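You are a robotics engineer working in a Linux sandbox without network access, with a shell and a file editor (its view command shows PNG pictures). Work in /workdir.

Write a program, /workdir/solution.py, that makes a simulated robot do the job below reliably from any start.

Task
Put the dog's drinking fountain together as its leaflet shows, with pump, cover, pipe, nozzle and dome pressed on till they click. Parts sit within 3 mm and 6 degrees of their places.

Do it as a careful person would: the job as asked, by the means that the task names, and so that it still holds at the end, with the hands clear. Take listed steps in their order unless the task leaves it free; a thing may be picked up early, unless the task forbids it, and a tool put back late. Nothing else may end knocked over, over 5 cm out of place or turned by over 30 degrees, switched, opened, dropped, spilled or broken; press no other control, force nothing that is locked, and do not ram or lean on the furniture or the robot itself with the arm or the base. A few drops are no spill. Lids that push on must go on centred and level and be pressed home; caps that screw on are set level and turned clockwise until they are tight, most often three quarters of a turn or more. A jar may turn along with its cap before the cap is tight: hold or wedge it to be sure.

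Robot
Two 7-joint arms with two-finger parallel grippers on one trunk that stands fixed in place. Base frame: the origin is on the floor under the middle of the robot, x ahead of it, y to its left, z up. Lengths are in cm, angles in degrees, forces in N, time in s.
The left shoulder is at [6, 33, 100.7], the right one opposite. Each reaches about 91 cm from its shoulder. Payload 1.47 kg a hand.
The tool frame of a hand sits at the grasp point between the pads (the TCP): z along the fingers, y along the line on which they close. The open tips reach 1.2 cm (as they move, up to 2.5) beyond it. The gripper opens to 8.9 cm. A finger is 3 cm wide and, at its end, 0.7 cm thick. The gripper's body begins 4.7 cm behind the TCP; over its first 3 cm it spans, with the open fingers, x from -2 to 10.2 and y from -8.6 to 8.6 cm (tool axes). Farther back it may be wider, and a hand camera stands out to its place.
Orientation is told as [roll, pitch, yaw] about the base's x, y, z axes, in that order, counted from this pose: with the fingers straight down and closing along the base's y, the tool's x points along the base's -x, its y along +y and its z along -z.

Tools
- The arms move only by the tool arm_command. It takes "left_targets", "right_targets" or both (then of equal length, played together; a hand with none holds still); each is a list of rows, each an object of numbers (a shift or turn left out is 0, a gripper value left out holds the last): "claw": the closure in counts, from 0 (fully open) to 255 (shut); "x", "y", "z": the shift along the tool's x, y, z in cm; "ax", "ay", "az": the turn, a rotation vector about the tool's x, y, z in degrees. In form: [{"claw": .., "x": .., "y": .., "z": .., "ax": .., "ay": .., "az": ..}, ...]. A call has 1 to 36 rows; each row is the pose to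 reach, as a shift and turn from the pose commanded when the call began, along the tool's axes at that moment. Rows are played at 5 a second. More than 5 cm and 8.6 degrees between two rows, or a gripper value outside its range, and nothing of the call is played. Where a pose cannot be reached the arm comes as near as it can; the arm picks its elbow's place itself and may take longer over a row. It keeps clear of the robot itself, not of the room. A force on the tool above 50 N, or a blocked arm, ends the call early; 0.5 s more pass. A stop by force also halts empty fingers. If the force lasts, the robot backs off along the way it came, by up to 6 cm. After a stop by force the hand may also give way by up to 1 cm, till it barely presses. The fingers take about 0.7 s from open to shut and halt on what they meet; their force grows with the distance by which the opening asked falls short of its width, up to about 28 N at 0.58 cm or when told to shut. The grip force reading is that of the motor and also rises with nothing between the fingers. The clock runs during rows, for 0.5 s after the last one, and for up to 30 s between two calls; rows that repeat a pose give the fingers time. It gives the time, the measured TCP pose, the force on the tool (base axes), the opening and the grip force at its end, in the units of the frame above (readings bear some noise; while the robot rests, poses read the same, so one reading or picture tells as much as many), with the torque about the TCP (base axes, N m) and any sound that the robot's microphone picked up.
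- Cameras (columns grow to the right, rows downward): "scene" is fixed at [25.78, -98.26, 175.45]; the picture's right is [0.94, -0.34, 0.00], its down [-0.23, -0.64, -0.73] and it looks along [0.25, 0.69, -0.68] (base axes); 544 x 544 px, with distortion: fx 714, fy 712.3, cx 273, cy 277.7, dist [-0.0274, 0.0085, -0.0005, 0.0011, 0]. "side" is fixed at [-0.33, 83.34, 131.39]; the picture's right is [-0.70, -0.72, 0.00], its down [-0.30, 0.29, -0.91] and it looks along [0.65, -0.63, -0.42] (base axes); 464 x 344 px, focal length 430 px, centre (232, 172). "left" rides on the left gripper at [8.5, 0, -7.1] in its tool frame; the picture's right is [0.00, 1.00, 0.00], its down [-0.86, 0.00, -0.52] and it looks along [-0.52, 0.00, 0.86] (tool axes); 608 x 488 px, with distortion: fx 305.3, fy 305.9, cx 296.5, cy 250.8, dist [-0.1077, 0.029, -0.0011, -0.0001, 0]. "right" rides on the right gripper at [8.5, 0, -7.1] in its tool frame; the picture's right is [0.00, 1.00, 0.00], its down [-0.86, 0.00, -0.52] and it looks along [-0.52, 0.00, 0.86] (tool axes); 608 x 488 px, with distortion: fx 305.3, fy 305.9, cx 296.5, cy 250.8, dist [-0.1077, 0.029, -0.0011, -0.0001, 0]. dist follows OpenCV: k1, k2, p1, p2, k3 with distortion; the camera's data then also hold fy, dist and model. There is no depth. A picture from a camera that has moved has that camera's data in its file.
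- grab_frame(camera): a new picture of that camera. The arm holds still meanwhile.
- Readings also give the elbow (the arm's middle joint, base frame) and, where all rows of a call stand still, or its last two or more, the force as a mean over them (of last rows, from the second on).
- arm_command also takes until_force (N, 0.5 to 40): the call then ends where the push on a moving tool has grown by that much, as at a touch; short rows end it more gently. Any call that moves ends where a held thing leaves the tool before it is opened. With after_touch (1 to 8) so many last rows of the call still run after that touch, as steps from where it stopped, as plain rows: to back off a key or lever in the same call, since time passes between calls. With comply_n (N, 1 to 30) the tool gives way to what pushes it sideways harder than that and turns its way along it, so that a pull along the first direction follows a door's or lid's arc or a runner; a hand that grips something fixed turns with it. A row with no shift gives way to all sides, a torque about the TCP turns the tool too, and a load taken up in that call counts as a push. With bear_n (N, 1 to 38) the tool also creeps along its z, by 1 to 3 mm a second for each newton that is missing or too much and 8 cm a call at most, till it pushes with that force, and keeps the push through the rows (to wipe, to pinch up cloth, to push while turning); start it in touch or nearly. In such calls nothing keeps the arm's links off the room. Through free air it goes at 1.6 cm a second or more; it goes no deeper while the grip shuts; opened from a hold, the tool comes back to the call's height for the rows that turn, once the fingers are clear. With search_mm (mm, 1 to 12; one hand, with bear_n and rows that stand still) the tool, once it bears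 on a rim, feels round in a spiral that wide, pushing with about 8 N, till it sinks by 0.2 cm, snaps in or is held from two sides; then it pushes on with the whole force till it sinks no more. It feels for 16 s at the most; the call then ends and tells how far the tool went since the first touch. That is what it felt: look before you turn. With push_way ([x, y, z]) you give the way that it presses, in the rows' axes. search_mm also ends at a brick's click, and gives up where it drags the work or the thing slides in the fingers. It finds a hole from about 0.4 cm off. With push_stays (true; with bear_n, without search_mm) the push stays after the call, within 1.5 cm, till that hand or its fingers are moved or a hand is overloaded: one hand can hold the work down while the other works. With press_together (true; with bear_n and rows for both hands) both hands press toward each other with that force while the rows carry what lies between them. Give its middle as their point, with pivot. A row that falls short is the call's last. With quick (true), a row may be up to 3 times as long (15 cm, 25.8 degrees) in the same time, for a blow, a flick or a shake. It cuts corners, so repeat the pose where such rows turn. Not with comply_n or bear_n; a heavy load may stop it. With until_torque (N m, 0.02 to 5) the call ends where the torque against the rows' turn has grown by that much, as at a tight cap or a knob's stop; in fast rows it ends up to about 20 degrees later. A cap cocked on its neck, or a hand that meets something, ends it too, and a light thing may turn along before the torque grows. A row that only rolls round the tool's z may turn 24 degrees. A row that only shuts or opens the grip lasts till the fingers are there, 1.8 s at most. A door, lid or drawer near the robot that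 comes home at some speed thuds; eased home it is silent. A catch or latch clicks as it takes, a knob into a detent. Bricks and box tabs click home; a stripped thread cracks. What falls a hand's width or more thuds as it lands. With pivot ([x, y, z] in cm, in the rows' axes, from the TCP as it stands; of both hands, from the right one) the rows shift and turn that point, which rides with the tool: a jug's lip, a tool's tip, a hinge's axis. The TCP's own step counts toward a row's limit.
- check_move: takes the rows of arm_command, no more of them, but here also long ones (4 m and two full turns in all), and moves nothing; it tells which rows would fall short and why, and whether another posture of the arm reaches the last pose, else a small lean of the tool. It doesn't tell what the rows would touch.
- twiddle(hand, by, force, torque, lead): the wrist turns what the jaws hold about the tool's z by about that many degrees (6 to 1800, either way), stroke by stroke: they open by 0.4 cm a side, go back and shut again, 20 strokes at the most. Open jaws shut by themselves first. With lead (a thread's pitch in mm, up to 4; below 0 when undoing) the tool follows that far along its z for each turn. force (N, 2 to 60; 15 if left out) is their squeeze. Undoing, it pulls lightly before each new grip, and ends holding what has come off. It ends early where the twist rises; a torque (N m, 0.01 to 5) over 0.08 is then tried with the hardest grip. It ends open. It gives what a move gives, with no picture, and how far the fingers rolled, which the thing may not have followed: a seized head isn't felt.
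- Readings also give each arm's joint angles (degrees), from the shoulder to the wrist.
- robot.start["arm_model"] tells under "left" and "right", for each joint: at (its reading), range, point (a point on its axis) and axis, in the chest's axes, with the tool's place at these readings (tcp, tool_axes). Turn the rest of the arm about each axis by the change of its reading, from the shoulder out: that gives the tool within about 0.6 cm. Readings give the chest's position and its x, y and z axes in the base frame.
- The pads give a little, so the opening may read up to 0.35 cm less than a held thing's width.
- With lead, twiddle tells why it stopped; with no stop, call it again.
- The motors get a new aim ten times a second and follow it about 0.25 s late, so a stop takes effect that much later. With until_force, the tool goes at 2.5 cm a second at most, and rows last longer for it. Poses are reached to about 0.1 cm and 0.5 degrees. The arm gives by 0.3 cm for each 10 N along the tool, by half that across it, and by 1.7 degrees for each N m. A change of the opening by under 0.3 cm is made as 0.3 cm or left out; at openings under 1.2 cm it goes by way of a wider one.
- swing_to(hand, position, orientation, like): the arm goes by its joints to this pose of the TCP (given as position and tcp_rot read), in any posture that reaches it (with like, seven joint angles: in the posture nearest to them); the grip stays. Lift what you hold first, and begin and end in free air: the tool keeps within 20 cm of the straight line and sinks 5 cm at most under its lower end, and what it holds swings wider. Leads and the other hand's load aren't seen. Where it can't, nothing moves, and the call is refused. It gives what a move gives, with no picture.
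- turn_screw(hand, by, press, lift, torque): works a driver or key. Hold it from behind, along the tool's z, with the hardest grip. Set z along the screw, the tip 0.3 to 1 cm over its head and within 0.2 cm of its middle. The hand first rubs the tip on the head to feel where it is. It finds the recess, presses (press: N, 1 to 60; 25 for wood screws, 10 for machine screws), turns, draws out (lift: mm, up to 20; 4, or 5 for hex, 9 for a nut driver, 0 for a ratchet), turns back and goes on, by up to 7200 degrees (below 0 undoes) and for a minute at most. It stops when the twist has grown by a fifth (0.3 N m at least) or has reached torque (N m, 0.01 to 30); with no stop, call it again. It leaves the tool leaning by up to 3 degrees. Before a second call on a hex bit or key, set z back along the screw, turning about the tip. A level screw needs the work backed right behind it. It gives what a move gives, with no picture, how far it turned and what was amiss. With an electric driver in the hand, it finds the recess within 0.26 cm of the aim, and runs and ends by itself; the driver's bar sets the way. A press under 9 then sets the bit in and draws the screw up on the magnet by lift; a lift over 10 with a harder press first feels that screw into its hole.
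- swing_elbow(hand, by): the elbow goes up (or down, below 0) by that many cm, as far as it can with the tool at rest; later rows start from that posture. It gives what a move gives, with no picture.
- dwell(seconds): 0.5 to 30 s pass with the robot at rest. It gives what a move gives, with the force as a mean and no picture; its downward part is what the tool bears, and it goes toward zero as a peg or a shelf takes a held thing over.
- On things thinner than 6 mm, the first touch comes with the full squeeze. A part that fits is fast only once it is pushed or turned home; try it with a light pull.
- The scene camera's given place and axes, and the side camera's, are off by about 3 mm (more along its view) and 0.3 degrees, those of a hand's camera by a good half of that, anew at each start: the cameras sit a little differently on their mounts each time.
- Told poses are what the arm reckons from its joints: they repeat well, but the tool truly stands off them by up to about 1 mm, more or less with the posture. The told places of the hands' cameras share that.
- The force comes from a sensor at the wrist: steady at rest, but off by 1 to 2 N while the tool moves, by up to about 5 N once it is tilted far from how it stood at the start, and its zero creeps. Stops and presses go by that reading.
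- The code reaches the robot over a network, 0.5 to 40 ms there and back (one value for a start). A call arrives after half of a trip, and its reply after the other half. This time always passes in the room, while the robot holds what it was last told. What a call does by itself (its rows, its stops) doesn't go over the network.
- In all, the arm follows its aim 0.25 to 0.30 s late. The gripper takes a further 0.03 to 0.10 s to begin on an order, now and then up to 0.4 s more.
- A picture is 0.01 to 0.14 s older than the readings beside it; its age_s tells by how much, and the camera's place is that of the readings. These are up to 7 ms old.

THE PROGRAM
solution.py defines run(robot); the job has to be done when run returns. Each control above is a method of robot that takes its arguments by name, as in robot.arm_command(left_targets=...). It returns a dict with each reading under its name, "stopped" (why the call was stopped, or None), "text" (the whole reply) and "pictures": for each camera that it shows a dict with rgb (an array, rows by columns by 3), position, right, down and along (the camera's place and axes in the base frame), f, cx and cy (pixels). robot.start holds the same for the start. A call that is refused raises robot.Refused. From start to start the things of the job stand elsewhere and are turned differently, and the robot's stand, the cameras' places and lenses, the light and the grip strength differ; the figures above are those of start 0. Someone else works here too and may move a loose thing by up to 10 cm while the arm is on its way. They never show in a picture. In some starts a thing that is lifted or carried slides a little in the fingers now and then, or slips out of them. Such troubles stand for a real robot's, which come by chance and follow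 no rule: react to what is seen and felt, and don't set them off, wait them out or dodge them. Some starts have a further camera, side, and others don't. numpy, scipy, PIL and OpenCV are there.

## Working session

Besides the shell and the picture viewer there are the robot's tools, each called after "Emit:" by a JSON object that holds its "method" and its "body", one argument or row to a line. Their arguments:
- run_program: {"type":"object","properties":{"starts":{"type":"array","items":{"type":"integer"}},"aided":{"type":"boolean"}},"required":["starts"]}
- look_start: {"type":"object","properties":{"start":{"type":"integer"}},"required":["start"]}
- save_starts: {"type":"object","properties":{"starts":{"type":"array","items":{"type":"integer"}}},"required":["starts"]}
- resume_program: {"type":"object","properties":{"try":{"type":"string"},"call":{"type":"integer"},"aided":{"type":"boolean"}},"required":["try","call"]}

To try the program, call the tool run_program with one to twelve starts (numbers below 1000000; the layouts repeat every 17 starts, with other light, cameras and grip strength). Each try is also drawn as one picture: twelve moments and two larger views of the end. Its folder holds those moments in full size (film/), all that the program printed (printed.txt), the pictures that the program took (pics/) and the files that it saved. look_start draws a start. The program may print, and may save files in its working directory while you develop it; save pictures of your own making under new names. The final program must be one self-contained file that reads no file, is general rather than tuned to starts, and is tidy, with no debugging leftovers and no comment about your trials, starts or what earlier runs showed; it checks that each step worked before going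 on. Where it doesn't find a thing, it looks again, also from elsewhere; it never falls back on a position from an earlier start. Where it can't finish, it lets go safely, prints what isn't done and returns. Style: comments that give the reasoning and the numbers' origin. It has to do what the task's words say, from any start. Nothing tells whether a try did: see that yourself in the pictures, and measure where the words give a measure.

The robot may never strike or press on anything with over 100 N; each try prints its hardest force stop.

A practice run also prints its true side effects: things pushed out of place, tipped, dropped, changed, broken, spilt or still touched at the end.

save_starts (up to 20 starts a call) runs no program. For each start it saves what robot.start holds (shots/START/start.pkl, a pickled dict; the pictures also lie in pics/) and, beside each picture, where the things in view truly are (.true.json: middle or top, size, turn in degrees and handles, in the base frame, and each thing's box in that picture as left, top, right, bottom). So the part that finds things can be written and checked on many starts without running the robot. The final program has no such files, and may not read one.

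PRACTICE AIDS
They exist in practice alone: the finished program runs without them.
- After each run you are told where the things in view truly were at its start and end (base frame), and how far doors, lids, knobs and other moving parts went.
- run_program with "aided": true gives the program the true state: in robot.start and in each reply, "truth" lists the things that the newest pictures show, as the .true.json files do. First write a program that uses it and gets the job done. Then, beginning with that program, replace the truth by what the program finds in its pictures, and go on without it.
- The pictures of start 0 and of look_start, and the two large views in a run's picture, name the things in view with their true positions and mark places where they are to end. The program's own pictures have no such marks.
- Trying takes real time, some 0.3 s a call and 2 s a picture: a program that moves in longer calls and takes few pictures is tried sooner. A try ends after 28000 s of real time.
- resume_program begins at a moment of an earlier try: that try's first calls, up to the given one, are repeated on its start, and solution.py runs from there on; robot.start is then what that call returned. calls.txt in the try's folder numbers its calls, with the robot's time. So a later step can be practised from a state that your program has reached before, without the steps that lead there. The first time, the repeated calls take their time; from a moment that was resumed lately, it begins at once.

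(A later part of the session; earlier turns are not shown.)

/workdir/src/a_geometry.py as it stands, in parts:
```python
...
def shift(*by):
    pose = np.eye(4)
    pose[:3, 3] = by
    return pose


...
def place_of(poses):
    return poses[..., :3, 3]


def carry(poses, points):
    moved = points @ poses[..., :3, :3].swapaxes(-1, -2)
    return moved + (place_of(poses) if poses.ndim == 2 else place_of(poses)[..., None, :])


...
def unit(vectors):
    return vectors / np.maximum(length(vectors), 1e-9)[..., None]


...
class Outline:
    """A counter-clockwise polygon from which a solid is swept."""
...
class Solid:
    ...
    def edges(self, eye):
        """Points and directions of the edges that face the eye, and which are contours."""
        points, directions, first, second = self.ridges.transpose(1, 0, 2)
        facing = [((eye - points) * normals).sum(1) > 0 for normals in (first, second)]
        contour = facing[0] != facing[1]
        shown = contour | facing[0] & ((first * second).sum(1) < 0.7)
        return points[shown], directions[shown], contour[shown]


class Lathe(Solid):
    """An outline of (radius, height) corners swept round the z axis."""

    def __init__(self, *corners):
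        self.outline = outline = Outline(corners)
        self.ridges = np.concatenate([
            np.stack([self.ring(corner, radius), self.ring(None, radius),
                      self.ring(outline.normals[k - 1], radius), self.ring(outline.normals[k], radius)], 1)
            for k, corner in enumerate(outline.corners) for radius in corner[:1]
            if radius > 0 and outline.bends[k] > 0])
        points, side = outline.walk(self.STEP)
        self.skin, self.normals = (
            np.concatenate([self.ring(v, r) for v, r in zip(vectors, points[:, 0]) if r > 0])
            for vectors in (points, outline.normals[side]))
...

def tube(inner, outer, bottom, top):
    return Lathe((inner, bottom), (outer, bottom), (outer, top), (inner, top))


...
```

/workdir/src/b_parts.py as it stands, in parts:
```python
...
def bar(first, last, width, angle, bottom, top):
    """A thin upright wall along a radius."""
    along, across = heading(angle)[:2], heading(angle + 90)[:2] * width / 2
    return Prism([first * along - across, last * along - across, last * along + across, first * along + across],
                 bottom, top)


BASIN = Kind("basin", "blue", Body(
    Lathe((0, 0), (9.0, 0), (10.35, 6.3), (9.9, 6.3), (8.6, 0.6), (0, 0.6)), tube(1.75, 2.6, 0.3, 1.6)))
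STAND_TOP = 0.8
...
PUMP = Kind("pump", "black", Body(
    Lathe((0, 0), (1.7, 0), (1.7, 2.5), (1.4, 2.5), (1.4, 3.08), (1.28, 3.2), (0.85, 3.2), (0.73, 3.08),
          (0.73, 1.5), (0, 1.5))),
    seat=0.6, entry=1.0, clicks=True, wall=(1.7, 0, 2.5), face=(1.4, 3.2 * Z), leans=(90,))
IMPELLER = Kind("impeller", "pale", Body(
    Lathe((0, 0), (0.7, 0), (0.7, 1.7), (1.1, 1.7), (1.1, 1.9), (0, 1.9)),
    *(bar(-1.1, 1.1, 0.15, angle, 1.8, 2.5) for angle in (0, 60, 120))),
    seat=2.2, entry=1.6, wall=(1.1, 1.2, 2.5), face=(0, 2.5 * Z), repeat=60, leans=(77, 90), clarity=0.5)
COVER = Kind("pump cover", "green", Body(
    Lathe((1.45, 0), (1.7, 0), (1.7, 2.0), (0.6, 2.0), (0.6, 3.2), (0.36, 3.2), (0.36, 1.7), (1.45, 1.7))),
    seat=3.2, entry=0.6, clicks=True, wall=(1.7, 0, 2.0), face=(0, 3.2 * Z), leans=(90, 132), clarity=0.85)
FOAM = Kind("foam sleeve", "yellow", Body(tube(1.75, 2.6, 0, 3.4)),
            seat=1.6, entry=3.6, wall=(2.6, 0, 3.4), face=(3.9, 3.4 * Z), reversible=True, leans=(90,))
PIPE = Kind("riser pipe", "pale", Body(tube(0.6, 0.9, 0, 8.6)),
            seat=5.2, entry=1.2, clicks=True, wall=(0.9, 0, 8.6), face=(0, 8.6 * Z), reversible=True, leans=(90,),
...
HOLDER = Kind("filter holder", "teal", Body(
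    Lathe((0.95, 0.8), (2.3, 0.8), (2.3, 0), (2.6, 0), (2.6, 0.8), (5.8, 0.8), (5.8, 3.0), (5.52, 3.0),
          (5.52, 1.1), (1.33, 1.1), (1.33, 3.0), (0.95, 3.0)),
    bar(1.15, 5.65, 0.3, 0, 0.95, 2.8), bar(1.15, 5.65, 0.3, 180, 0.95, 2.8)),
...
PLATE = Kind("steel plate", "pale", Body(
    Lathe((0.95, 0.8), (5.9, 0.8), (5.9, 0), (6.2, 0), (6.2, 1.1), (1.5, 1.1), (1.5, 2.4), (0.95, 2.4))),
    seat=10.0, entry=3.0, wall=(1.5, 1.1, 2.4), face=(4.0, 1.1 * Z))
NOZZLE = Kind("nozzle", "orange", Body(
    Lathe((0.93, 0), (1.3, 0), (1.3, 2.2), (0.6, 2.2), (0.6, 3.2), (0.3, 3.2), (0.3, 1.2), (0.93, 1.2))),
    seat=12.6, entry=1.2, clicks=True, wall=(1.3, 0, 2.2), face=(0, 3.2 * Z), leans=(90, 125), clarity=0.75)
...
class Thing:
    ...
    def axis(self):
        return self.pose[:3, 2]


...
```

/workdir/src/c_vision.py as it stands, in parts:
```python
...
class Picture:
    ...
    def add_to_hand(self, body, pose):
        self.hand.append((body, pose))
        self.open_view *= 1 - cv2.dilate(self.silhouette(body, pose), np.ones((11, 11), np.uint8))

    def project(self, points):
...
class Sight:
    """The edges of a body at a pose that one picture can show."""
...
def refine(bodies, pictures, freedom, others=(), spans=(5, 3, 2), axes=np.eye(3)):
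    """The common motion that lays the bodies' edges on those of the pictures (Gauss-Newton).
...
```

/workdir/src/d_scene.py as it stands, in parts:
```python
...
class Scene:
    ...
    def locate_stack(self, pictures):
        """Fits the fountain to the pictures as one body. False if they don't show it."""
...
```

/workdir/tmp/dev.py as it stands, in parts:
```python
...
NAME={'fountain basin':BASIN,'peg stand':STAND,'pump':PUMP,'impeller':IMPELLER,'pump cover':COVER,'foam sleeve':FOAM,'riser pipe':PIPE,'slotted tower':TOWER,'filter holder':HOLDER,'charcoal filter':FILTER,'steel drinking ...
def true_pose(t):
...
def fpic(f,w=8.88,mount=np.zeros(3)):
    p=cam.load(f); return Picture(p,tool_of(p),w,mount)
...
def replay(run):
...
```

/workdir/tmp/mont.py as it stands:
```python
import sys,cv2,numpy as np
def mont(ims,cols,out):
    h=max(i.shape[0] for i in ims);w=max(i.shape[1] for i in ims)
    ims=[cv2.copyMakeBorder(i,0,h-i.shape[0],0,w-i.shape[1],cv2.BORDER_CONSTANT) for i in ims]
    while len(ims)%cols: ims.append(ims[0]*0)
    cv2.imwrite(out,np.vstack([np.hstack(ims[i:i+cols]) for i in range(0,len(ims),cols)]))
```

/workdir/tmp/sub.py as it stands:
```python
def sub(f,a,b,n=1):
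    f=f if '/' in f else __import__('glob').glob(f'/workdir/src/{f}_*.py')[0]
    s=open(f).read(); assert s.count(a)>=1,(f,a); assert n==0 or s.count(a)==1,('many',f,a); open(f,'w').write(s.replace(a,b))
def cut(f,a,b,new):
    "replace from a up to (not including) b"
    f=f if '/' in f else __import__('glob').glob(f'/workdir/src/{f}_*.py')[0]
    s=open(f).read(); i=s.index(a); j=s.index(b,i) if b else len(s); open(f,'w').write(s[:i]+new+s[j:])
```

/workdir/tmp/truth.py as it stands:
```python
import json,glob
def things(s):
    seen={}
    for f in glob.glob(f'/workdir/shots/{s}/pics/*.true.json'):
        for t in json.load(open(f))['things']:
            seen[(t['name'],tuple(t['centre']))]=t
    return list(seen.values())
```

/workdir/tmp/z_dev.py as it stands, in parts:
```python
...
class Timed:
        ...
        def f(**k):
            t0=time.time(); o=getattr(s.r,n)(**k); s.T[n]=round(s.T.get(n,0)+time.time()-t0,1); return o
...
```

View /workdir/tmp/o.png

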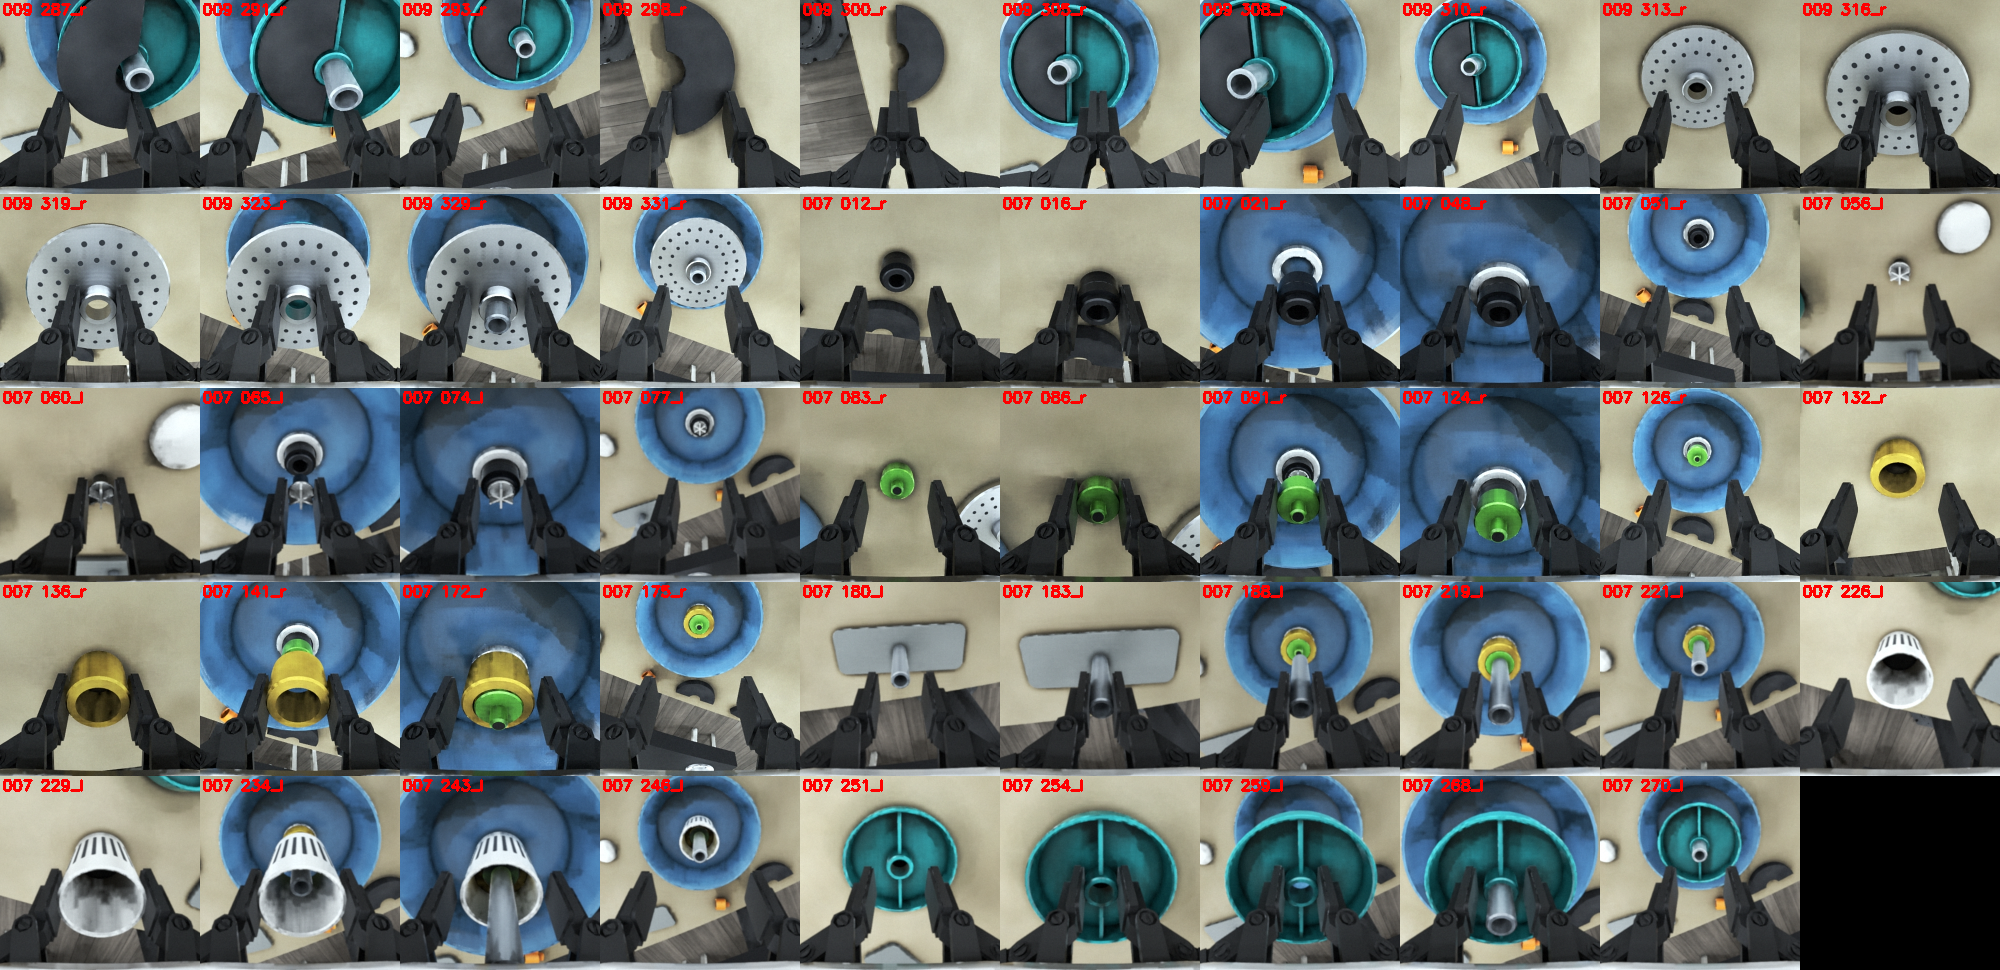

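```bash
cd /workdir; cat > tmp/t21.py <<'E'
from dev import *
M={'left':np.array([-0.14,-0.32,0.13]),'right':np.array([-0.14,0.06,0.16])}
T={t['name']:t for t in things(8)}
C={'pump':('007','016_right',3.4),'impeller':('007','060_left',2.2),'pump cover':('007','086_right',3.4),'foam sleeve':('007','136_right',4.5),'riser pipe':('007','183_left',1.8),'slotted tower':('007','229_left',6),'filter holder':('007','254_left',2.6),'steel drinking plate':('009','316_right',3)}
ims=[]
for n in sys.argv[1:]:
    n=next(k for k in C if k.endswith(n)); r,f,w=C[n]; p=fpic(f'runs/{r}_start8/pics/{f}.png',w,M[f[4:]]); k=NAME[n]; P=true_pose(T[n])
    m=refine([(k.body,P)],[p],[.1,.1,0,0,0,10 if k.repeat else 0]); print(n,place_of(m@P)-place_of(P)); P=m@P
    px=p.project(carry(P,k.body.corners)); lo,hi=px.min(0)-12,px.max(0)+12; s=900/max(hi-lo); A=np.array([[s,0,-lo[0]*s],[0,s,-lo[1]*s]])
    im=cv2.warpAffine((255*(p.rgb[:,:,::-1]/255)**.65).astype(np.uint8),A,(int((hi-lo)[0]*s),900),flags=cv2.INTER_CUBIC)
    S=Sight(p,k.body,P)
    for (u,v),w in zip((p.project(carry(P,S.points))-lo)*s,S.weights): cv2.circle(im,(int(u),int(v)),2,(0,0,255) if w==1 else (255,0,255),-1)
    print('  px/cm',s*p.focal[0]/((carry(P,k.body.height*Z)-p.eye)@p.axes[2])); ims.append(im)
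cv2.imwrite('tmp/o.png',np.hstack(ims))
E
python3 tmp/t21.py cover sleeve impeller
```

```text
pump cover [-0.06 -0.06 -0.  ]
  px/cm 219.2526505951924
foam sleeve [-0.09 -0.01 -0.  ]
  px/cm 144.80576724655234
impeller [-0.06  0.04  0.  ]
  px/cm 246.0178826370816
```

View /workdir/tmp/o.png

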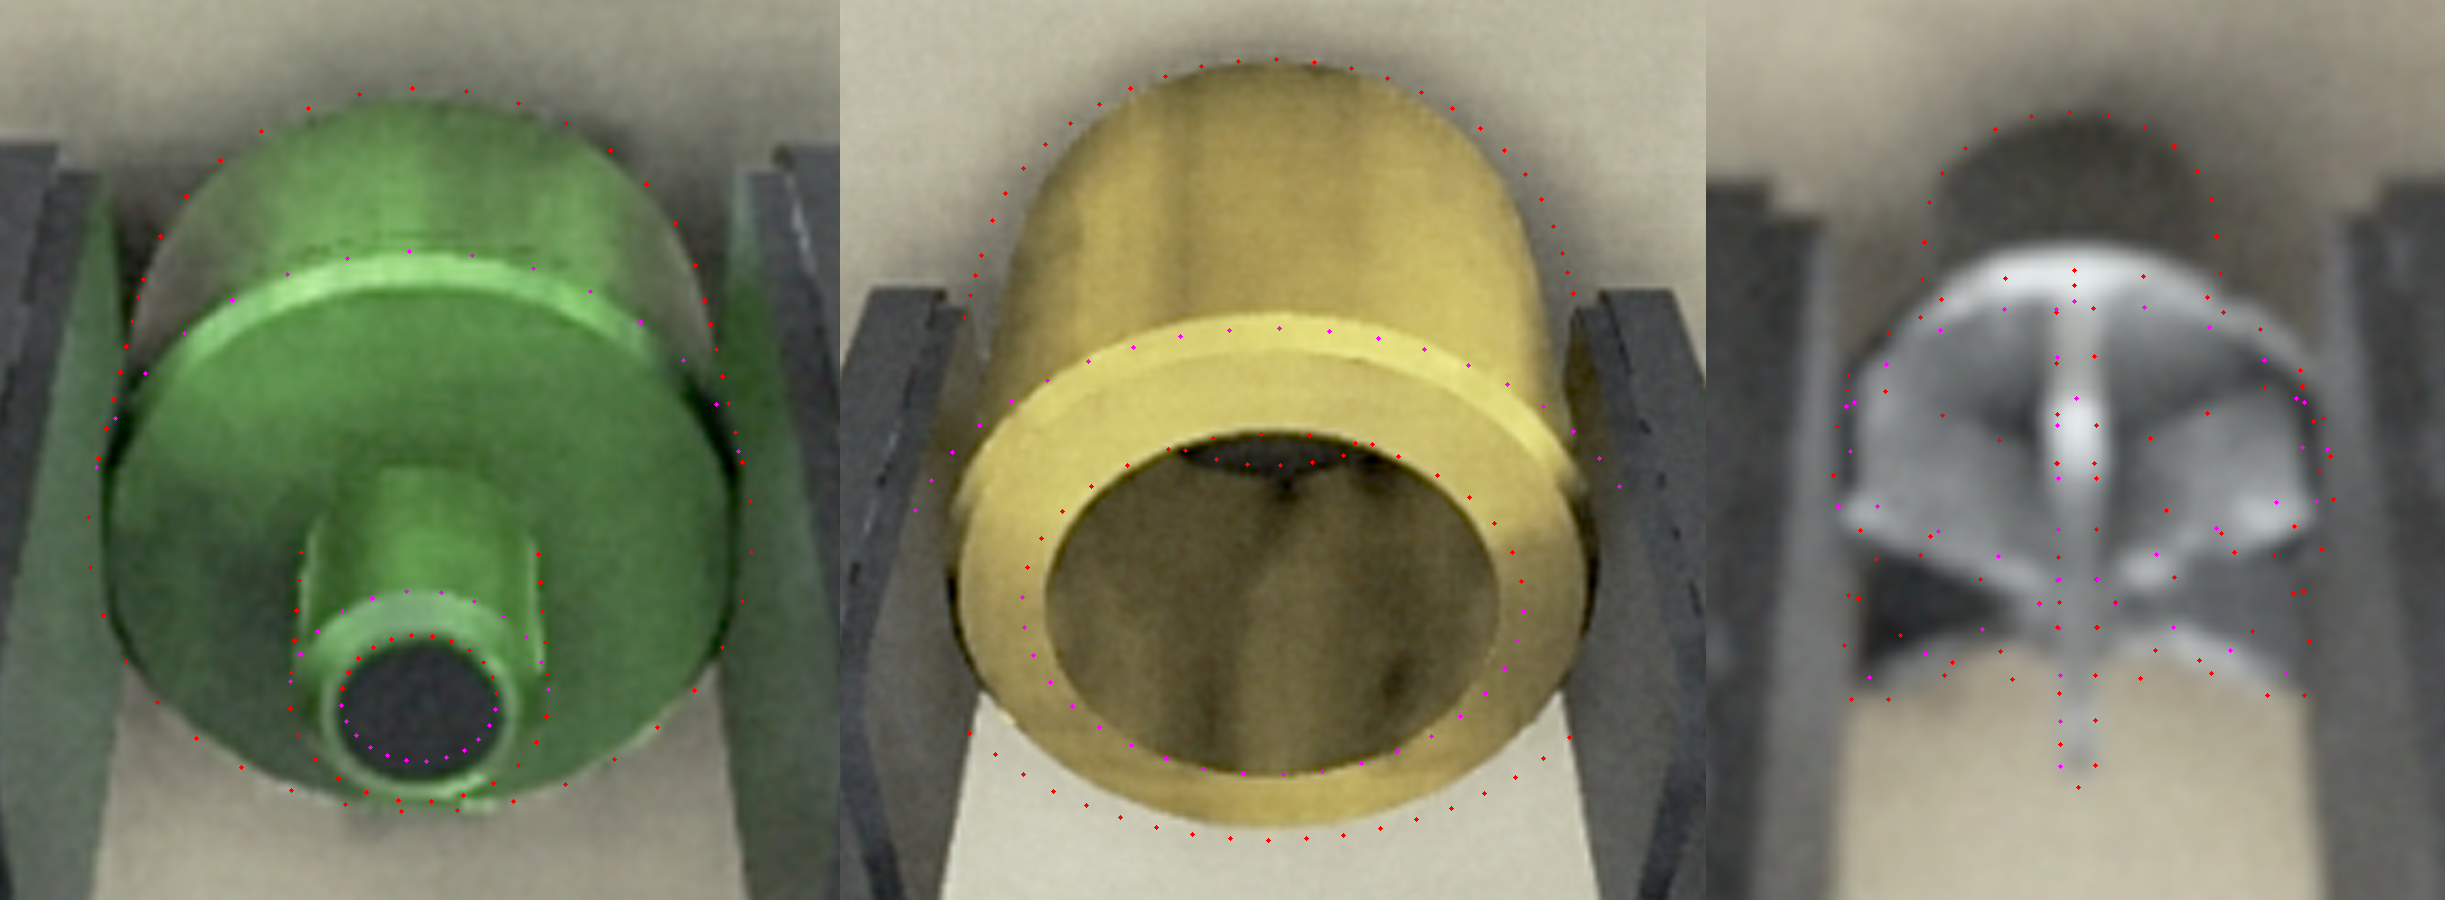

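```bash
cd /workdir; python3 tmp/t21.py pipe tower holder plate; python3 -c "
import cv2; im=cv2.imread('/workdir/tmp/o.png'); cv2.imwrite('/workdir/tmp/o.png',cv2.resize(im,None,fx=.75,fy=.75,interpolation=cv2.INTER_AREA))"
```

```text
riser pipe [-0.01  0.01  0.  ]
  px/cm 172.77932106592795
slotted tower [-0.02  0.1   0.  ]
  px/cm 117.9888947868391
filter holder [-0.11 -0.02  0.  ]
  px/cm 72.97307467495824
steel drinking plate [-0.16 -0.01 -0.  ]
  px/cm 74.55572548961818
```

View /workdir/tmp/o.png

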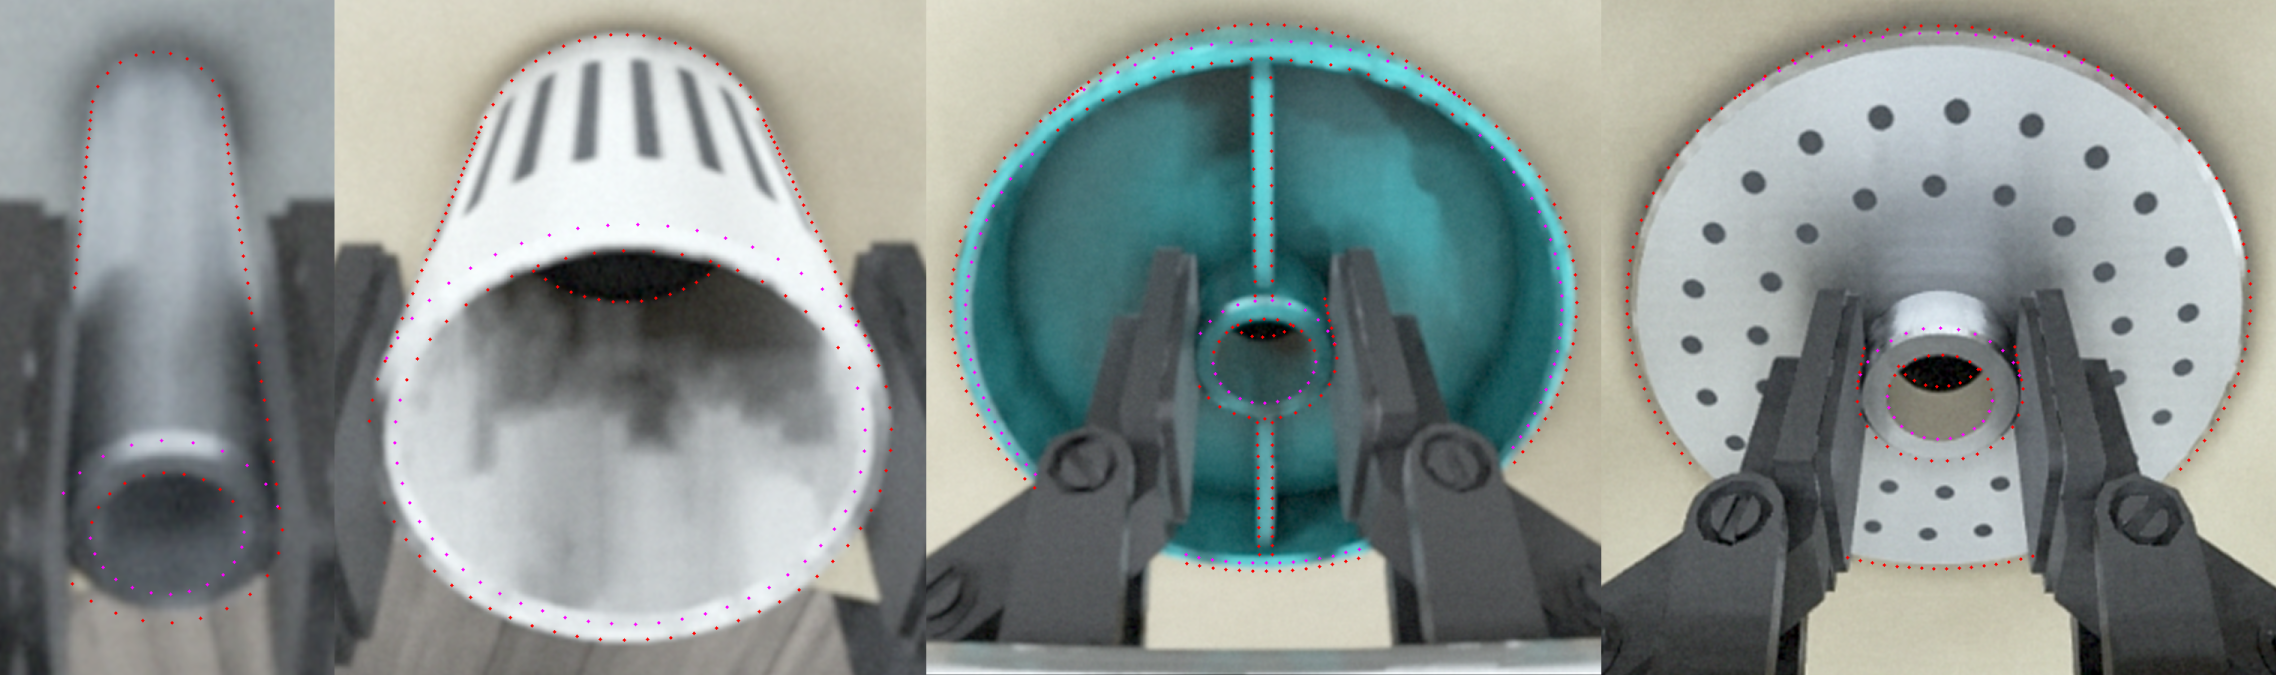

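```bash
cd /workdir; PYTHONPATH=tmp python3 - <<'E'
from sub import *
sub('a','''    """An outline of (radius, height) corners swept round the z axis."""

    def __init__(self, *corners):
        self.outline = outline = Outline(corners)
''','''    """An outline of (radius, height) corners swept round the z axis. A third number is a corner's chamfer."""

    def __init__(self, *corners):
        points = np.array([corner[:2] for corner in corners], float)
        self.outline = outline = Outline([
            points[k] + unit(points[(k + side) % len(points)] - points[k]) * sum(corner[2:])
            for k, corner in enumerate(corners) for side in (-1, 1)[:len(corner) - 1]])
''')
sub('a','((first * second).sum(1) < 0.7)','((first * second).sum(1) < 0.82)')
sub('a','''def tube(inner, outer, bottom, top):
    return Lathe((inner, bottom), (outer, bottom), (outer, top), (inner, top))''','''def tube(inner, outer, bottom, top, *chamfer):
    return Lathe((inner, bottom), (outer, bottom, *chamfer), (outer, top, *chamfer), (inner, top))''')
sub('b','''    Lathe((0, 0), (9.0, 0), (10.35, 6.3), (9.9, 6.3), (8.6, 0.6), (0, 0.6)), tube(1.75, 2.6, 0.3, 1.6)))''','''    Lathe((0, 0), (8.6, 0), (10.28, 6.13), (9.9, 6.25), (8.3, 0.6), (0, 0.6)),
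    Lathe((1.75, 0.3), (2.6, 0.3), (2.6, 1.6, 0.15), (1.75, 1.6, 0.15))))''')
sub('b','''(0, 0), (1.7, 0), (1.7, 2.5), (1.4, 2.5), (1.4, 3.08), (1.28, 3.2), (0.85, 3.2), (0.73, 3.08),
          (0.73, 1.5), (0, 1.5))),''','''(0, 0), (1.7, 0, 0.1), (1.7, 2.55), (1.4, 2.55), (1.4, 3.2, 0.12), (0.73, 3.2, 0.12), (0.73, 1.5), (0, 1.5))),''')
sub('b','Lathe((0, 0), (0.7, 0), (0.7, 1.7), (1.1, 1.7), (1.1, 1.9), (0, 1.9)),','Lathe((0, 0), (0.68, 0, 0.1), (0.68, 1.6), (1.1, 1.6), (1.1, 1.85), (0, 1.85)),')
sub('b','bar(-1.1, 1.1, 0.15, angle, 1.8, 2.5)','bar(-1.1, 1.1, 0.18, angle, 1.75, 2.5)')
sub('b','(1.7, 0), (1.7, 2.0), (0.6, 2.0), (0.6, 3.2), (0.36, 3.2), (0.36, 1.7)','(1.7, 0), (1.7, 2.0, 0.13), (0.58, 2.0), (0.58, 3.2, 0.12), (0.39, 3.2), (0.39, 1.7)')
sub('b','tube(1.75, 2.6, 0, 3.4)','tube(1.75, 2.6, 0, 3.4, 0.2)')
sub('b','tube(0.6, 0.9, 0, 8.6)','tube(0.62, 0.9, 0, 8.6, 0.1)')
sub('b','''(2.6, 0.8), (5.8, 0.8), (5.8, 3.0), (5.52, 3.0),
          (5.52, 1.1), (1.33, 1.1), (1.33, 3.0), (0.95, 3.0)),''','''(2.6, 0.8), (5.76, 0.8, 0.15), (5.76, 3.0), (5.48, 3.0),
          (5.48, 1.1), (1.33, 1.1), (1.33, 3.0, 0.1), (0.95, 3.0)),''')
sub('b','(6.2, 0), (6.2, 1.1), (1.5, 1.1), (1.5, 2.4), (0.95, 2.4)','(6.2, 0), (6.2, 1.1, 0.15), (1.5, 1.1), (1.5, 2.4, 0.1), (0.95, 2.4)')
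sub('b','(1.3, 0), (1.3, 2.2), (0.6, 2.2), (0.6, 3.2), (0.3, 3.2)','(1.3, 0), (1.3, 2.2, 0.13), (0.6, 2.2), (0.6, 3.2, 0.12), (0.3, 3.2)')
E
python3 tmp/t21.py pump cover sleeve impeller pipe tower holder plate | grep -v px; grep -A42 'foam sleeve' runs/007_start8/printed.txt | cut -c1-150 | head -60; python3 -c "
import sys; sys.path.insert(0,'tmp')
from truth import things
for t in things(8): print(t['name'],t['size'],t['foot_top_z'])" | sort -u
```

```text
pump [-0.12 -0.09  0.  ]
pump cover [-0.12 -0.07  0.  ]
foam sleeve [-0.09  0.02  0.  ]
impeller [-0.02  0.04  0.  ]
riser pipe [ 0.01 -0.    0.  ]
slotted tower [-0.02  0.1   0.  ]
filter holder [-0.07  0.01 -0.  ]
steel drinking plate [-0.16 -0.01 -0.  ]
===== foam sleeve
right -> [ 62.4 -45.8  92. ] at [62.44, -45.77, 91.9] [0.2, 0.0, 167.5] F [-0.3, 0.6, 0.1] T [-0.06, -0.04, 0.0] w 6.64 0.0 q [-3.7, 23.5, -10.8, 94.4
right -> [ 62.4  -45.8   81.71] at [62.49, -45.73, 81.85] [0.2, 0.1, 167.5] F [0.3, 0.0, 0.0] T [0.0, 0.03, 0.0] w 6.64 0.1 q [-4.3, 30.9, -9.6, 100.7
right -> [ 62.4  -45.8   77.71] at [62.3, -45.74, 77.72] [0.2, 0.1, 167.5] F [0.2, 0.2, 0.2] T [-0.02, 0.02, 0.0] w 6.64 0.2 q [-4.8, 34.8, -9.0, 102.
right grip 125.8522727272727 at [62.38, -45.78, 77.71] [0.2, 0.1, 167.5] F [-0.3, 0.3, 2.7] T [-0.03, 0.0, 0.01] w 4.56 2.7 q [-4.8, 34.9, -8.9, 101.8
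right -> [ 62.4 -45.8  97. ] at [62.34, -45.94, 96.94] [0.2, 0.1, 167.5] F [-0.3, -0.6, 0.4] T [0.09, -0.05, 0.0] w 4.51 1.5 q [-4.2, 21.2, -10.5, 89.
right -> [66.27 -1.8  93.71] at [66.46, -1.8, 93.88] [-0.3, 0.0, -153.1] F [0.2, 0.1, 0.1] T [-0.01, 0.02, 0.0] w 4.51 1.8 q [24.3, 48.4, 5.9, 50.7, -
right -> [66.27 -1.8  85.21] at [66.3, -1.84, 85.42] [-0.3, 0.2, -153.1] F [0.3, 0.2, 1.0] T [-0.01, 0.01, 0.0] w 4.51 1.7 q [23.9, 49.3, 5.8, 63.1, -
right -> [66.27 -1.8  83.21] at [66.2, -1.68, 83.04] [-0.3, 0.0, -153.1] F [0.0, -0.4, -0.1] T [0.06, -0.01, -0.01] w 4.51 2.0 q [24.0, 50.7, 5.7, 64.
off [-2.81827615e-02  2.39415031e-03  3.71000000e+00]
right -> [66.27 -1.8  76.71] at [66.23, -1.72, 82.76] [-0.2, 0.1, -153.1] F [-0.3, -0.2, 0.0] T [0.03, -0.05, -0.01] w 5.01 16.3 q [24.0, 50.8, 5.7, 6
   touch foot=79.05 z [66.23, -1.72, 82.76] F [-0.3, -0.2, 0.0] w 5.01 stopped in row 3 (right hand): the force on the tool changed by as much as was 
   foot=78.83 z [66.25, -1.71, 82.54] F [-0.2, -0.1, 0.3] w 5.07  []
   foot=78.71 z [66.26, -1.72, 82.42] F [0.1, 0.1, 0.2] w 5.07  []
   foot=78.61 z [66.23, -1.72, 82.32] F [0.0, 0.1, -0.2] w 5.07  []
   foot=78.39 z [66.25, -1.71, 82.1] F [0.5, 0.0, -0.1] w 5.07  []
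   foot=78.31 z [66.23, -1.71, 82.02] F [0.2, 0.1, 0.2] w 5.07  []
   foot=78.12 z [66.23, -1.71, 81.83] F [0.0, -0.1, 0.3] w 5.07  []
   foot=77.97 z [66.23, -1.73, 81.68] F [-0.1, 0.1, 0.0] w 5.07  []
   foot=77.87 z [66.24, -1.72, 81.58] F [-0.2, 0.0, 0.0] w 5.07  []
   foot=77.60 z [66.21, -1.71, 81.31] F [-0.3, -0.1, 0.3] w 5.07  []
   foot=77.50 z [66.22, -1.69, 81.21] F [-0.1, 0.0, 0.3] w 5.07  []
   foot=77.41 z [66.19, -1.71, 81.12] F [0.0, -0.1, 0.2] w 5.07  []
   foot=77.23 z [66.21, -1.74, 80.94] F [0.1, 0.0, -0.2] w 5.07  []
   foot=77.09 z [66.19, -1.73, 80.8] F [-0.1, -0.1, 0.2] w 5.07  []
   foot=76.95 z [66.2, -1.72, 80.66] F [-0.3, 0.1, 0.0] w 5.07  []
   foot=76.70 z [66.18, -1.71, 80.41] F [0.0, 0.0, 0.0] w 5.07  []
   foot=76.62 z [66.19, -1.71, 80.33] F [-0.1, 0.0, 0.2] w 5.07  []
   foot=76.48 z [66.19, -1.72, 80.19] F [0.1, 0.1, 0.5] w 5.07  []
   foot=76.27 z [66.2, -1.72, 79.98] F [0.2, -0.2, 0.2] w 5.07  []
   foot=76.20 z [66.2, -1.72, 79.91] F [0.1, 0.0, 0.3] w 5.07  []
   foot=76.07 z [66.19, -1.73, 79.78] F [0.0, 0.0, 0.3] w 5.07  []
   foot=75.83 z [66.21, -1.71, 79.54] F [-0.1, -0.4, 0.2] w 5.07  []
   foot=75.74 z [66.19, -1.71, 79.45] F [0.2, -0.1, 0.3] w 5.07  []
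   foot=75.60 z [66.18, -1.74, 79.31] F [0.1, 0.0, 0.1] w 5.07  []
   foot=75.52 z [66.2, -1.72, 79.23] F [-0.9, -0.6, 2.2] w 5.07  []
   foot=75.52 z [66.2, -1.72, 79.23] F [-1.6, -1.0, 3.9] w 5.07  []
right grip 71.87499999999997 at [66.19, -1.72, 79.23] [-0.3, 0.0, -153.1] F [0.2, 0.2, 0.1] T [-0.04, 0.02, 0.01] w 6.41 0.0 q [24.0, 53.3, 5.5, 66.4,
{'name': 'foam sleeve', 'centre': [66.3, -1.7, 77.3], 'size': [5.2, 5.2, 3.4], 'yaw': -164.0, 'tilt': 0, 'foot_top_z': [75.6, 79.0]} {'name': 'fountai
right -> [66.19 -1.72 97.  ] at [66.19, -1.68, 96.8] [-0.3, 0.1, -153.1] F [-0.1, 0.9, 0.5] T [-0.14, -0.02, -0.01] w 6.41 0.1 q [24.8, 48.9, 5.9, 45.
{'name': 'foam sleeve', 'centre': [66.3, -1.7, 77.3], 'size': [5.2, 5.2, 3.4], 'yaw': -164.0, 'tilt': 0, 'foot_top_z': [75.6, 79.0]}
right -> [ 48. -30. 102.] at [48.1, -30.07, 101.95] [-0.1, 0.0, -179.9] F [-0.3, 0.1, 0.1] T [0.0, -0.04, -0.01] w 6.41 0.1 q [8.3, -10.8, -4.0, 119.7
===== riser pipe
left -> [52.  24.9 92. ] at [51.95, 24.91, 92.07] [0.0, 10.1, 170.0] F [0.1, -0.2, -0.2] T [0.02, 0.01, -0.01] w 3.44 0.0 q [-3.5, -4.1, 13.3, 132.5, 
left -> [52.   24.9  87.45] at [52.01, 24.9, 87.39] [0.1, 10.1, 170.0] F [0.1, -0.4, -0.3] T [0.05, 0.01, 0.01] w 3.44 0.2 q [-3.4, 1.0, 13.4, 135.6, 
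left -> [52.   24.9  83.45] at [51.93, 24.92, 83.43] [0.1, 10.1, 170.1] F [-0.4, -0.4, -0.2] T [0.05, -0.04, 0.01] w 3.44 0.1 q [-3.1, 6.0, 12.9, 137.
left grip 255 at [52.03, 24.86, 83.44] [0.1, 10.1, 170.0] F [-0.3, -0.4, 0.0] T [0.05, -0.04, 0.01] w 1.79 27.9 q [-3.1, 6.2, 12.9, 137.4, -2.8, 26.4,
left -> [52.  24.9 97. ] at [51.94, 24.95, 97.01] [0.1, 10.1, 170.0] F [-0.1, -0.4, -0.4] T [0.06, -0.01, 0.01] w 1.79 28.4 q [-3.1, -7.8, 12.6, 127.7
left -> [66.31 -1.85 98.64] at [66.43, -1.82, 98.52] [0.1, 9.9, 150.3] F [-0.4, 0.1, -0.4] T [-0.02, -0.05, 0.0] w 1.79 28.4 q [19.0, 41.7, 19.5, 59.0
left -> [66.31 -1.85 91.64] at [66.29, -1.86, 91.68] [0.1, 9.9, 150.3] F [-0.7, -0.4, -0.4] T [0.05, -0.1, 0.01] w 1.79 27.7 q [18.0, 42.2, 18.8, 69.4
left -> [66.31 -1.85 89.64] at [66.3, -1.88, 89.66] [0.2, 9.9, 150.3] F [-0.5, -0.3, -0.2] T [0.05, -0.07, 0.01] w 1.79 27.7 q [17.9, 43.1, 18.5, 71.2
off [ 0.0145073  -0.04784912  8.64      ]
left -> [66.31 -1.85 81.64] at [66.35, -1.84, 88.85] [0.1, 9.9, 150.3] F [0.0, -0.3, -0.7] T [0.09, -0.04, 0.01] w 1.79 27.5 q [18.0, 43.5, 18.3, 71.9
   touch foot=80.21 z [66.35, -1.84, 88.85] F [0.0, -0.3, -0.7] w 1.79 stopped in row 4 (left hand): the force on the tool changed by as much as was a
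   foot=80.22 z [66.35, -1.84, 88.86] F [0.1, 0.0, 1.0] w 1.79  []
   foot=79.94 z [66.34, -1.8, 88.58] F [0.2, 0.0, -0.4] w 1.79  []
   foot=79.84 z [66.37, -1.81, 88.48] F [0.2, 0.1, -0.2] w 1.79  []
   foot=79.65 z [66.35, -1.87, 88.29] F [0.7, 0.7, 0.3] w 1.79  []
   foot=79.50 z [66.32, -1.79, 88.14] F [1.0, 0.3, -0.3] w 1.79  []
   foot=79.35 z [66.33, -1.83, 87.99] F [0.4, 0.3, 0.3] w 1.79  []
charcoal filter [10.7, 5.1, 1.7] [74.0, 75.7]
filter holder [11.6, 11.6, 3.0] [74.0, 77.0]
foam sleeve [5.2, 5.2, 3.4] [74.0, 77.4]
fountain basin [20.8, 20.5, 6.3] [74.0, 80.3]
impeller [2.2, 2.2, 2.5] [74.0, 76.5]
nozzle [2.6, 2.6, 3.2] [74.0, 76.6]
peg stand [19.0, 7.0, 3.8] [74.0, 77.8]
pump [3.4, 3.4, 3.2] [74.0, 77.2]
pump cover [3.4, 3.4, 3.2] [74.0, 77.2]
riser pipe [1.8, 1.8, 8.6] [74.8, 83.4]
slotted tower [6.0, 6.0, 8.0] [74.0, 82.0]
splash dome [4.8, 4.8, 2.1] [74.0, 76.1]
steel drinking plate [12.4, 12.4, 2.4] [74.0, 76.4]
```

```bash
cd /workdir; cat > tmp/t22.py <<'E'
from dev import *
get=replay(sys.argv[1]); lev=float(sys.argv[2])
for n in map(int,sys.argv[3:]):
    P=[]
    for m in (n,n+1):
        p,sc,load,T=get(m); p.add_to_hand(load.kind.body,p.tool@load.pose); P.append(p)
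    t=[t for t in T if t['name']=='fountain basin'][0]; c=np.r_[t['centre'][:2],lev]
    d=c-place_of(sc.stack[0].pose)
    for th in sc.stack: th.pose=shift(*d)@th.pose
    B=[(th.kind.body,th.pose) for th in sc.stack]; o=f'{n} {load.kind.name[:8]:8}'
    for ps in (P[:1],P[1:]):
        o+=' | basin '+str(place_of(refine(B[:1],ps,[.3,.3,0,0,0,0],B[1:]))[:2])
        if len(B)>1: o+=' top '+str(place_of(refine(B[1:],ps,[.3,.3,0,0,0,0],B[:1]))[:2])
    r=sc.locate_stack(P); print(o,'=>',r,round(sc.stack[0].score,2),(place_of(sc.stack[0].pose)-c)[:2])
E
python3 tmp/t22.py 012_start8 74.08 10 14 18 22
```

```text
10 pump     | basin [-0.16 -0.02] | basin [-0.15 -0.04] => True 0.62 [-0.16 -0.03]
14 impeller | basin [-0.05 -0.02] top [ 0.03 -0.02] | basin [-0.05 -0.  ] top [ 0.06 -0.01] => True 0.59 [ 0.04 -0.01]
18 pump cov | basin [-0.18 -0.02] top [-0.16  0.02] | basin [-0.19 -0.01] top [-0.08 -0.07] => True 0.65 [-0.16  0.01]
22 foam sle | basin [-0.19 -0.05] top [ 0.03 -0.01] | basin [-0.15  0.03] top [-0.18  0.01] => True 0.6 [-0.17 -0.02]
```

```bash
cd /workdir; grep -v '^\.\.\.' runs/012_start8/printed.txt | grep -v 'search foam' | sed -n '165,260p' | cut -c1-100 | awk '{printf "%s;", $0} END{print ""}' | cut -c1-3800; tail -5 runs/012_start8/calls.txt; cat runs/012_start8/pics/$(ls runs/012_start8/pics | tail -2 | head -1) | head -c 600
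```

```text
 pic33 right t339 [64.86 -9.95 88.07] tilt39 az0 w8.85; pic34 right t343 [ 46.94 -30.09  87.47] tilt39 az-0 w8.85; pic35 right t345 [ 64.86 -29.88  87.22] tilt39 az0 w8.85; pic36 right t348 [ 46.85 -50.03  87.39] tilt39 az0 w8.85; pic37 right t351 [ 64.93 -50.02  87.23] tilt39 az-0 w8.85;The foam sleeve: it is nowhere to be seen.; pic38 right t353 [ 57.75 -50.04  87.28] tilt39 az0 w8.85; pic39 left t359 [46.88 50.03 91.92] tilt39 az0 w8.85; pic40 left t361 [64.88 50.05 88.53] tilt39 az0 w8.85; pic41 left t364 [46.84 29.98 87.48] tilt39 az-0 w8.85; pic42 left t367 [64.88 29.95 87.35] tilt39 az-0 w8.85; pic43 left t369 [46.81 10.09 87.42] tilt39 az0 w8.85; pic44 right t379 [65.05 -2.34 89.29] tilt38 az-0 w8.85;The foam sleeve: the arm fell short of its aim.; pic45 right t382 [57.83 -2.29 89.17] tilt39 az-0 w8.85; pic46 right t388 [ 57.81 -49.85  87.38] tilt39 az-0 w8.85; pic47 right t393 [65.56 -2.17 87.26] tilt39 az0 w8.85;The foam sleeve: the arm fell short of its aim.; pic48 right t397 [58.3  -2.23 88.01] tilt39 az0 w8.85; pic49 right t403 [ 57.8  -49.99  87.26] tilt39 az0 w8.85; pic50 right t407 [65.78 -2.34 87.3 ] tilt39 az-0 w8.85;The foam sleeve: the arm fell short of its aim.; pic51 right t410 [58.52 -2.35 87.97] tilt39 az0 w8.85; pic52 right t416 [ 57.85 -50.03  87.33] tilt39 az0 w8.85; pic53 right t420 [65.53 -1.91 87.41] tilt39 az0 w8.85;The foam sleeve: the arm fell short of its aim.; pic54 right t424 [58.29 -2.02 88.05] tilt39 az-0 w8.85; pic55 right t429 [ 57.67 -49.98  87.63] tilt39 az0 w8.85; pic56 right t434 [65.87 -2.61 87.16] tilt39 az-0 w8.85;The foam sleeve: the arm fell short of its aim.; pic57 right t438 [58.67 -2.69 87.94] tilt39 az0 w8.85; pic58 right t443 [ 57.86 -50.01  87.36] tilt39 az0 w8.85; pic59 right t448 [65.72 -2.29 87.24] tilt39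 az0 w8.85;The foam sleeve: the arm fell short of its aim.; pic60 right t452 [58.48 -2.36 87.87] tilt39 az0 w8.85; pic61 right t458 [ 57.69 -49.97  87.28] tilt39 az-0 w8.85; pic62 right t464 [65.68 -2.08 87.22] tilt39 az-0 w8.85; pic63 left t474 [46.9  50.02 91.88] tilt39 az0 w8.85; pic64 left t476 [64.84 49.99 88.62] tilt39 az-1 w8.85; pic65 left t479 [46.91 29.92 87.61] tilt39 az-0 w8.85; pic66 left t482 [64.85 30.08 87.31] tilt39 az0 w8.85; pic67 left t484 [46.9 10.  87.3] tilt39 az-0 w8.85; pic68 left t488 [64.89  9.97 87.35] tilt39 az0 w8.85; pic69 right t498 [ 46.87 -10.11  90.05] tilt39 az0 w8.85; pic70 right t503 [64.79 -9.92 88.09] tilt39 az0 w8.85; pic71 right t508 [ 46.87 -29.95  87.35] tilt39 az0 w8.85; pic72 right t511 [ 64.81 -30.12  87.41] tilt39 az-0 w8.85; pic73 right t515 [ 47.04 -49.91  87.2 ] tilt39 az0 w8.85; pic74 right t518 [ 64.79 -50.05  87.33] tilt39 az0 w8.85;The foam sleeve: it is nowhere to be seen.; pic75 right t520 [ 57.64 -49.91  87.32] tilt39 az0 w8.85; pic76 left t527 [46.91 50.02 91.86] tilt39 az0 w8.85; pic77 left t530 [64.84 50.02 88.51] tilt39 az-0 w8.85; pic78 left t533 [46.83 30.01 87.63] tilt39 az-0 w8.85; pic79 left t535 [64.9  30.02 87.42] tilt39 az0 w8.85; pic80 left t538 [46.92  9.95 87.43] tilt39 az0 w8.85; pic81 right t550 [62.65 -0.92 89.52] tilt39 az-0 w8.85;The foam sleeve: the arm fell short of its aim.;Not done: the foam sleeve could not be fitted.;Traceback (most recent call last):;  File "solution.py", line 1655, in run;    try: _run(robot);         ~~~~^^^^^^^;  File "solution.py", line 1600, in run;    job.use(None);    ~~~~~~~^^^^^^;  File "solution.py", line 1327, in use;    self.travel(other, other.home);    ~~~~~~~~~~~^^^^^^^^^^^^^^^^^^^;  File "solution.py", line 1351, in travel;    arm.move(*way);    ~~~~~~~~^^^^^^;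  File "solution.py", line 1020, in move;    raise Trouble("the arm fell short of its aim");<run_path>.Trouble: the arm fell short of its aim;;{'arm_command': 1218.4, 'grab_frame': 95.1, 'check_move': 
330 544.9 s arm_command
331 550.0 s arm_command
332 550.1 s grab_frame
333 552.1 s arm_command
334 553.0 s arm_command
{"position": [64.85, -0.92, 100.35], "right": [-0.0006, -1.0, -0.0006], "down": [-0.9915, 0.0006, -0.1299], "along": [0.1299, 0.0005, -0.9915], "f": 305.3, "cx": 296.5, "cy": 250.8, "fy": 305.9, "dist": [-0.1077, 0.029, -0.0011, -0.0001, 0], "model": "radial", "age_s": 0.047}
```

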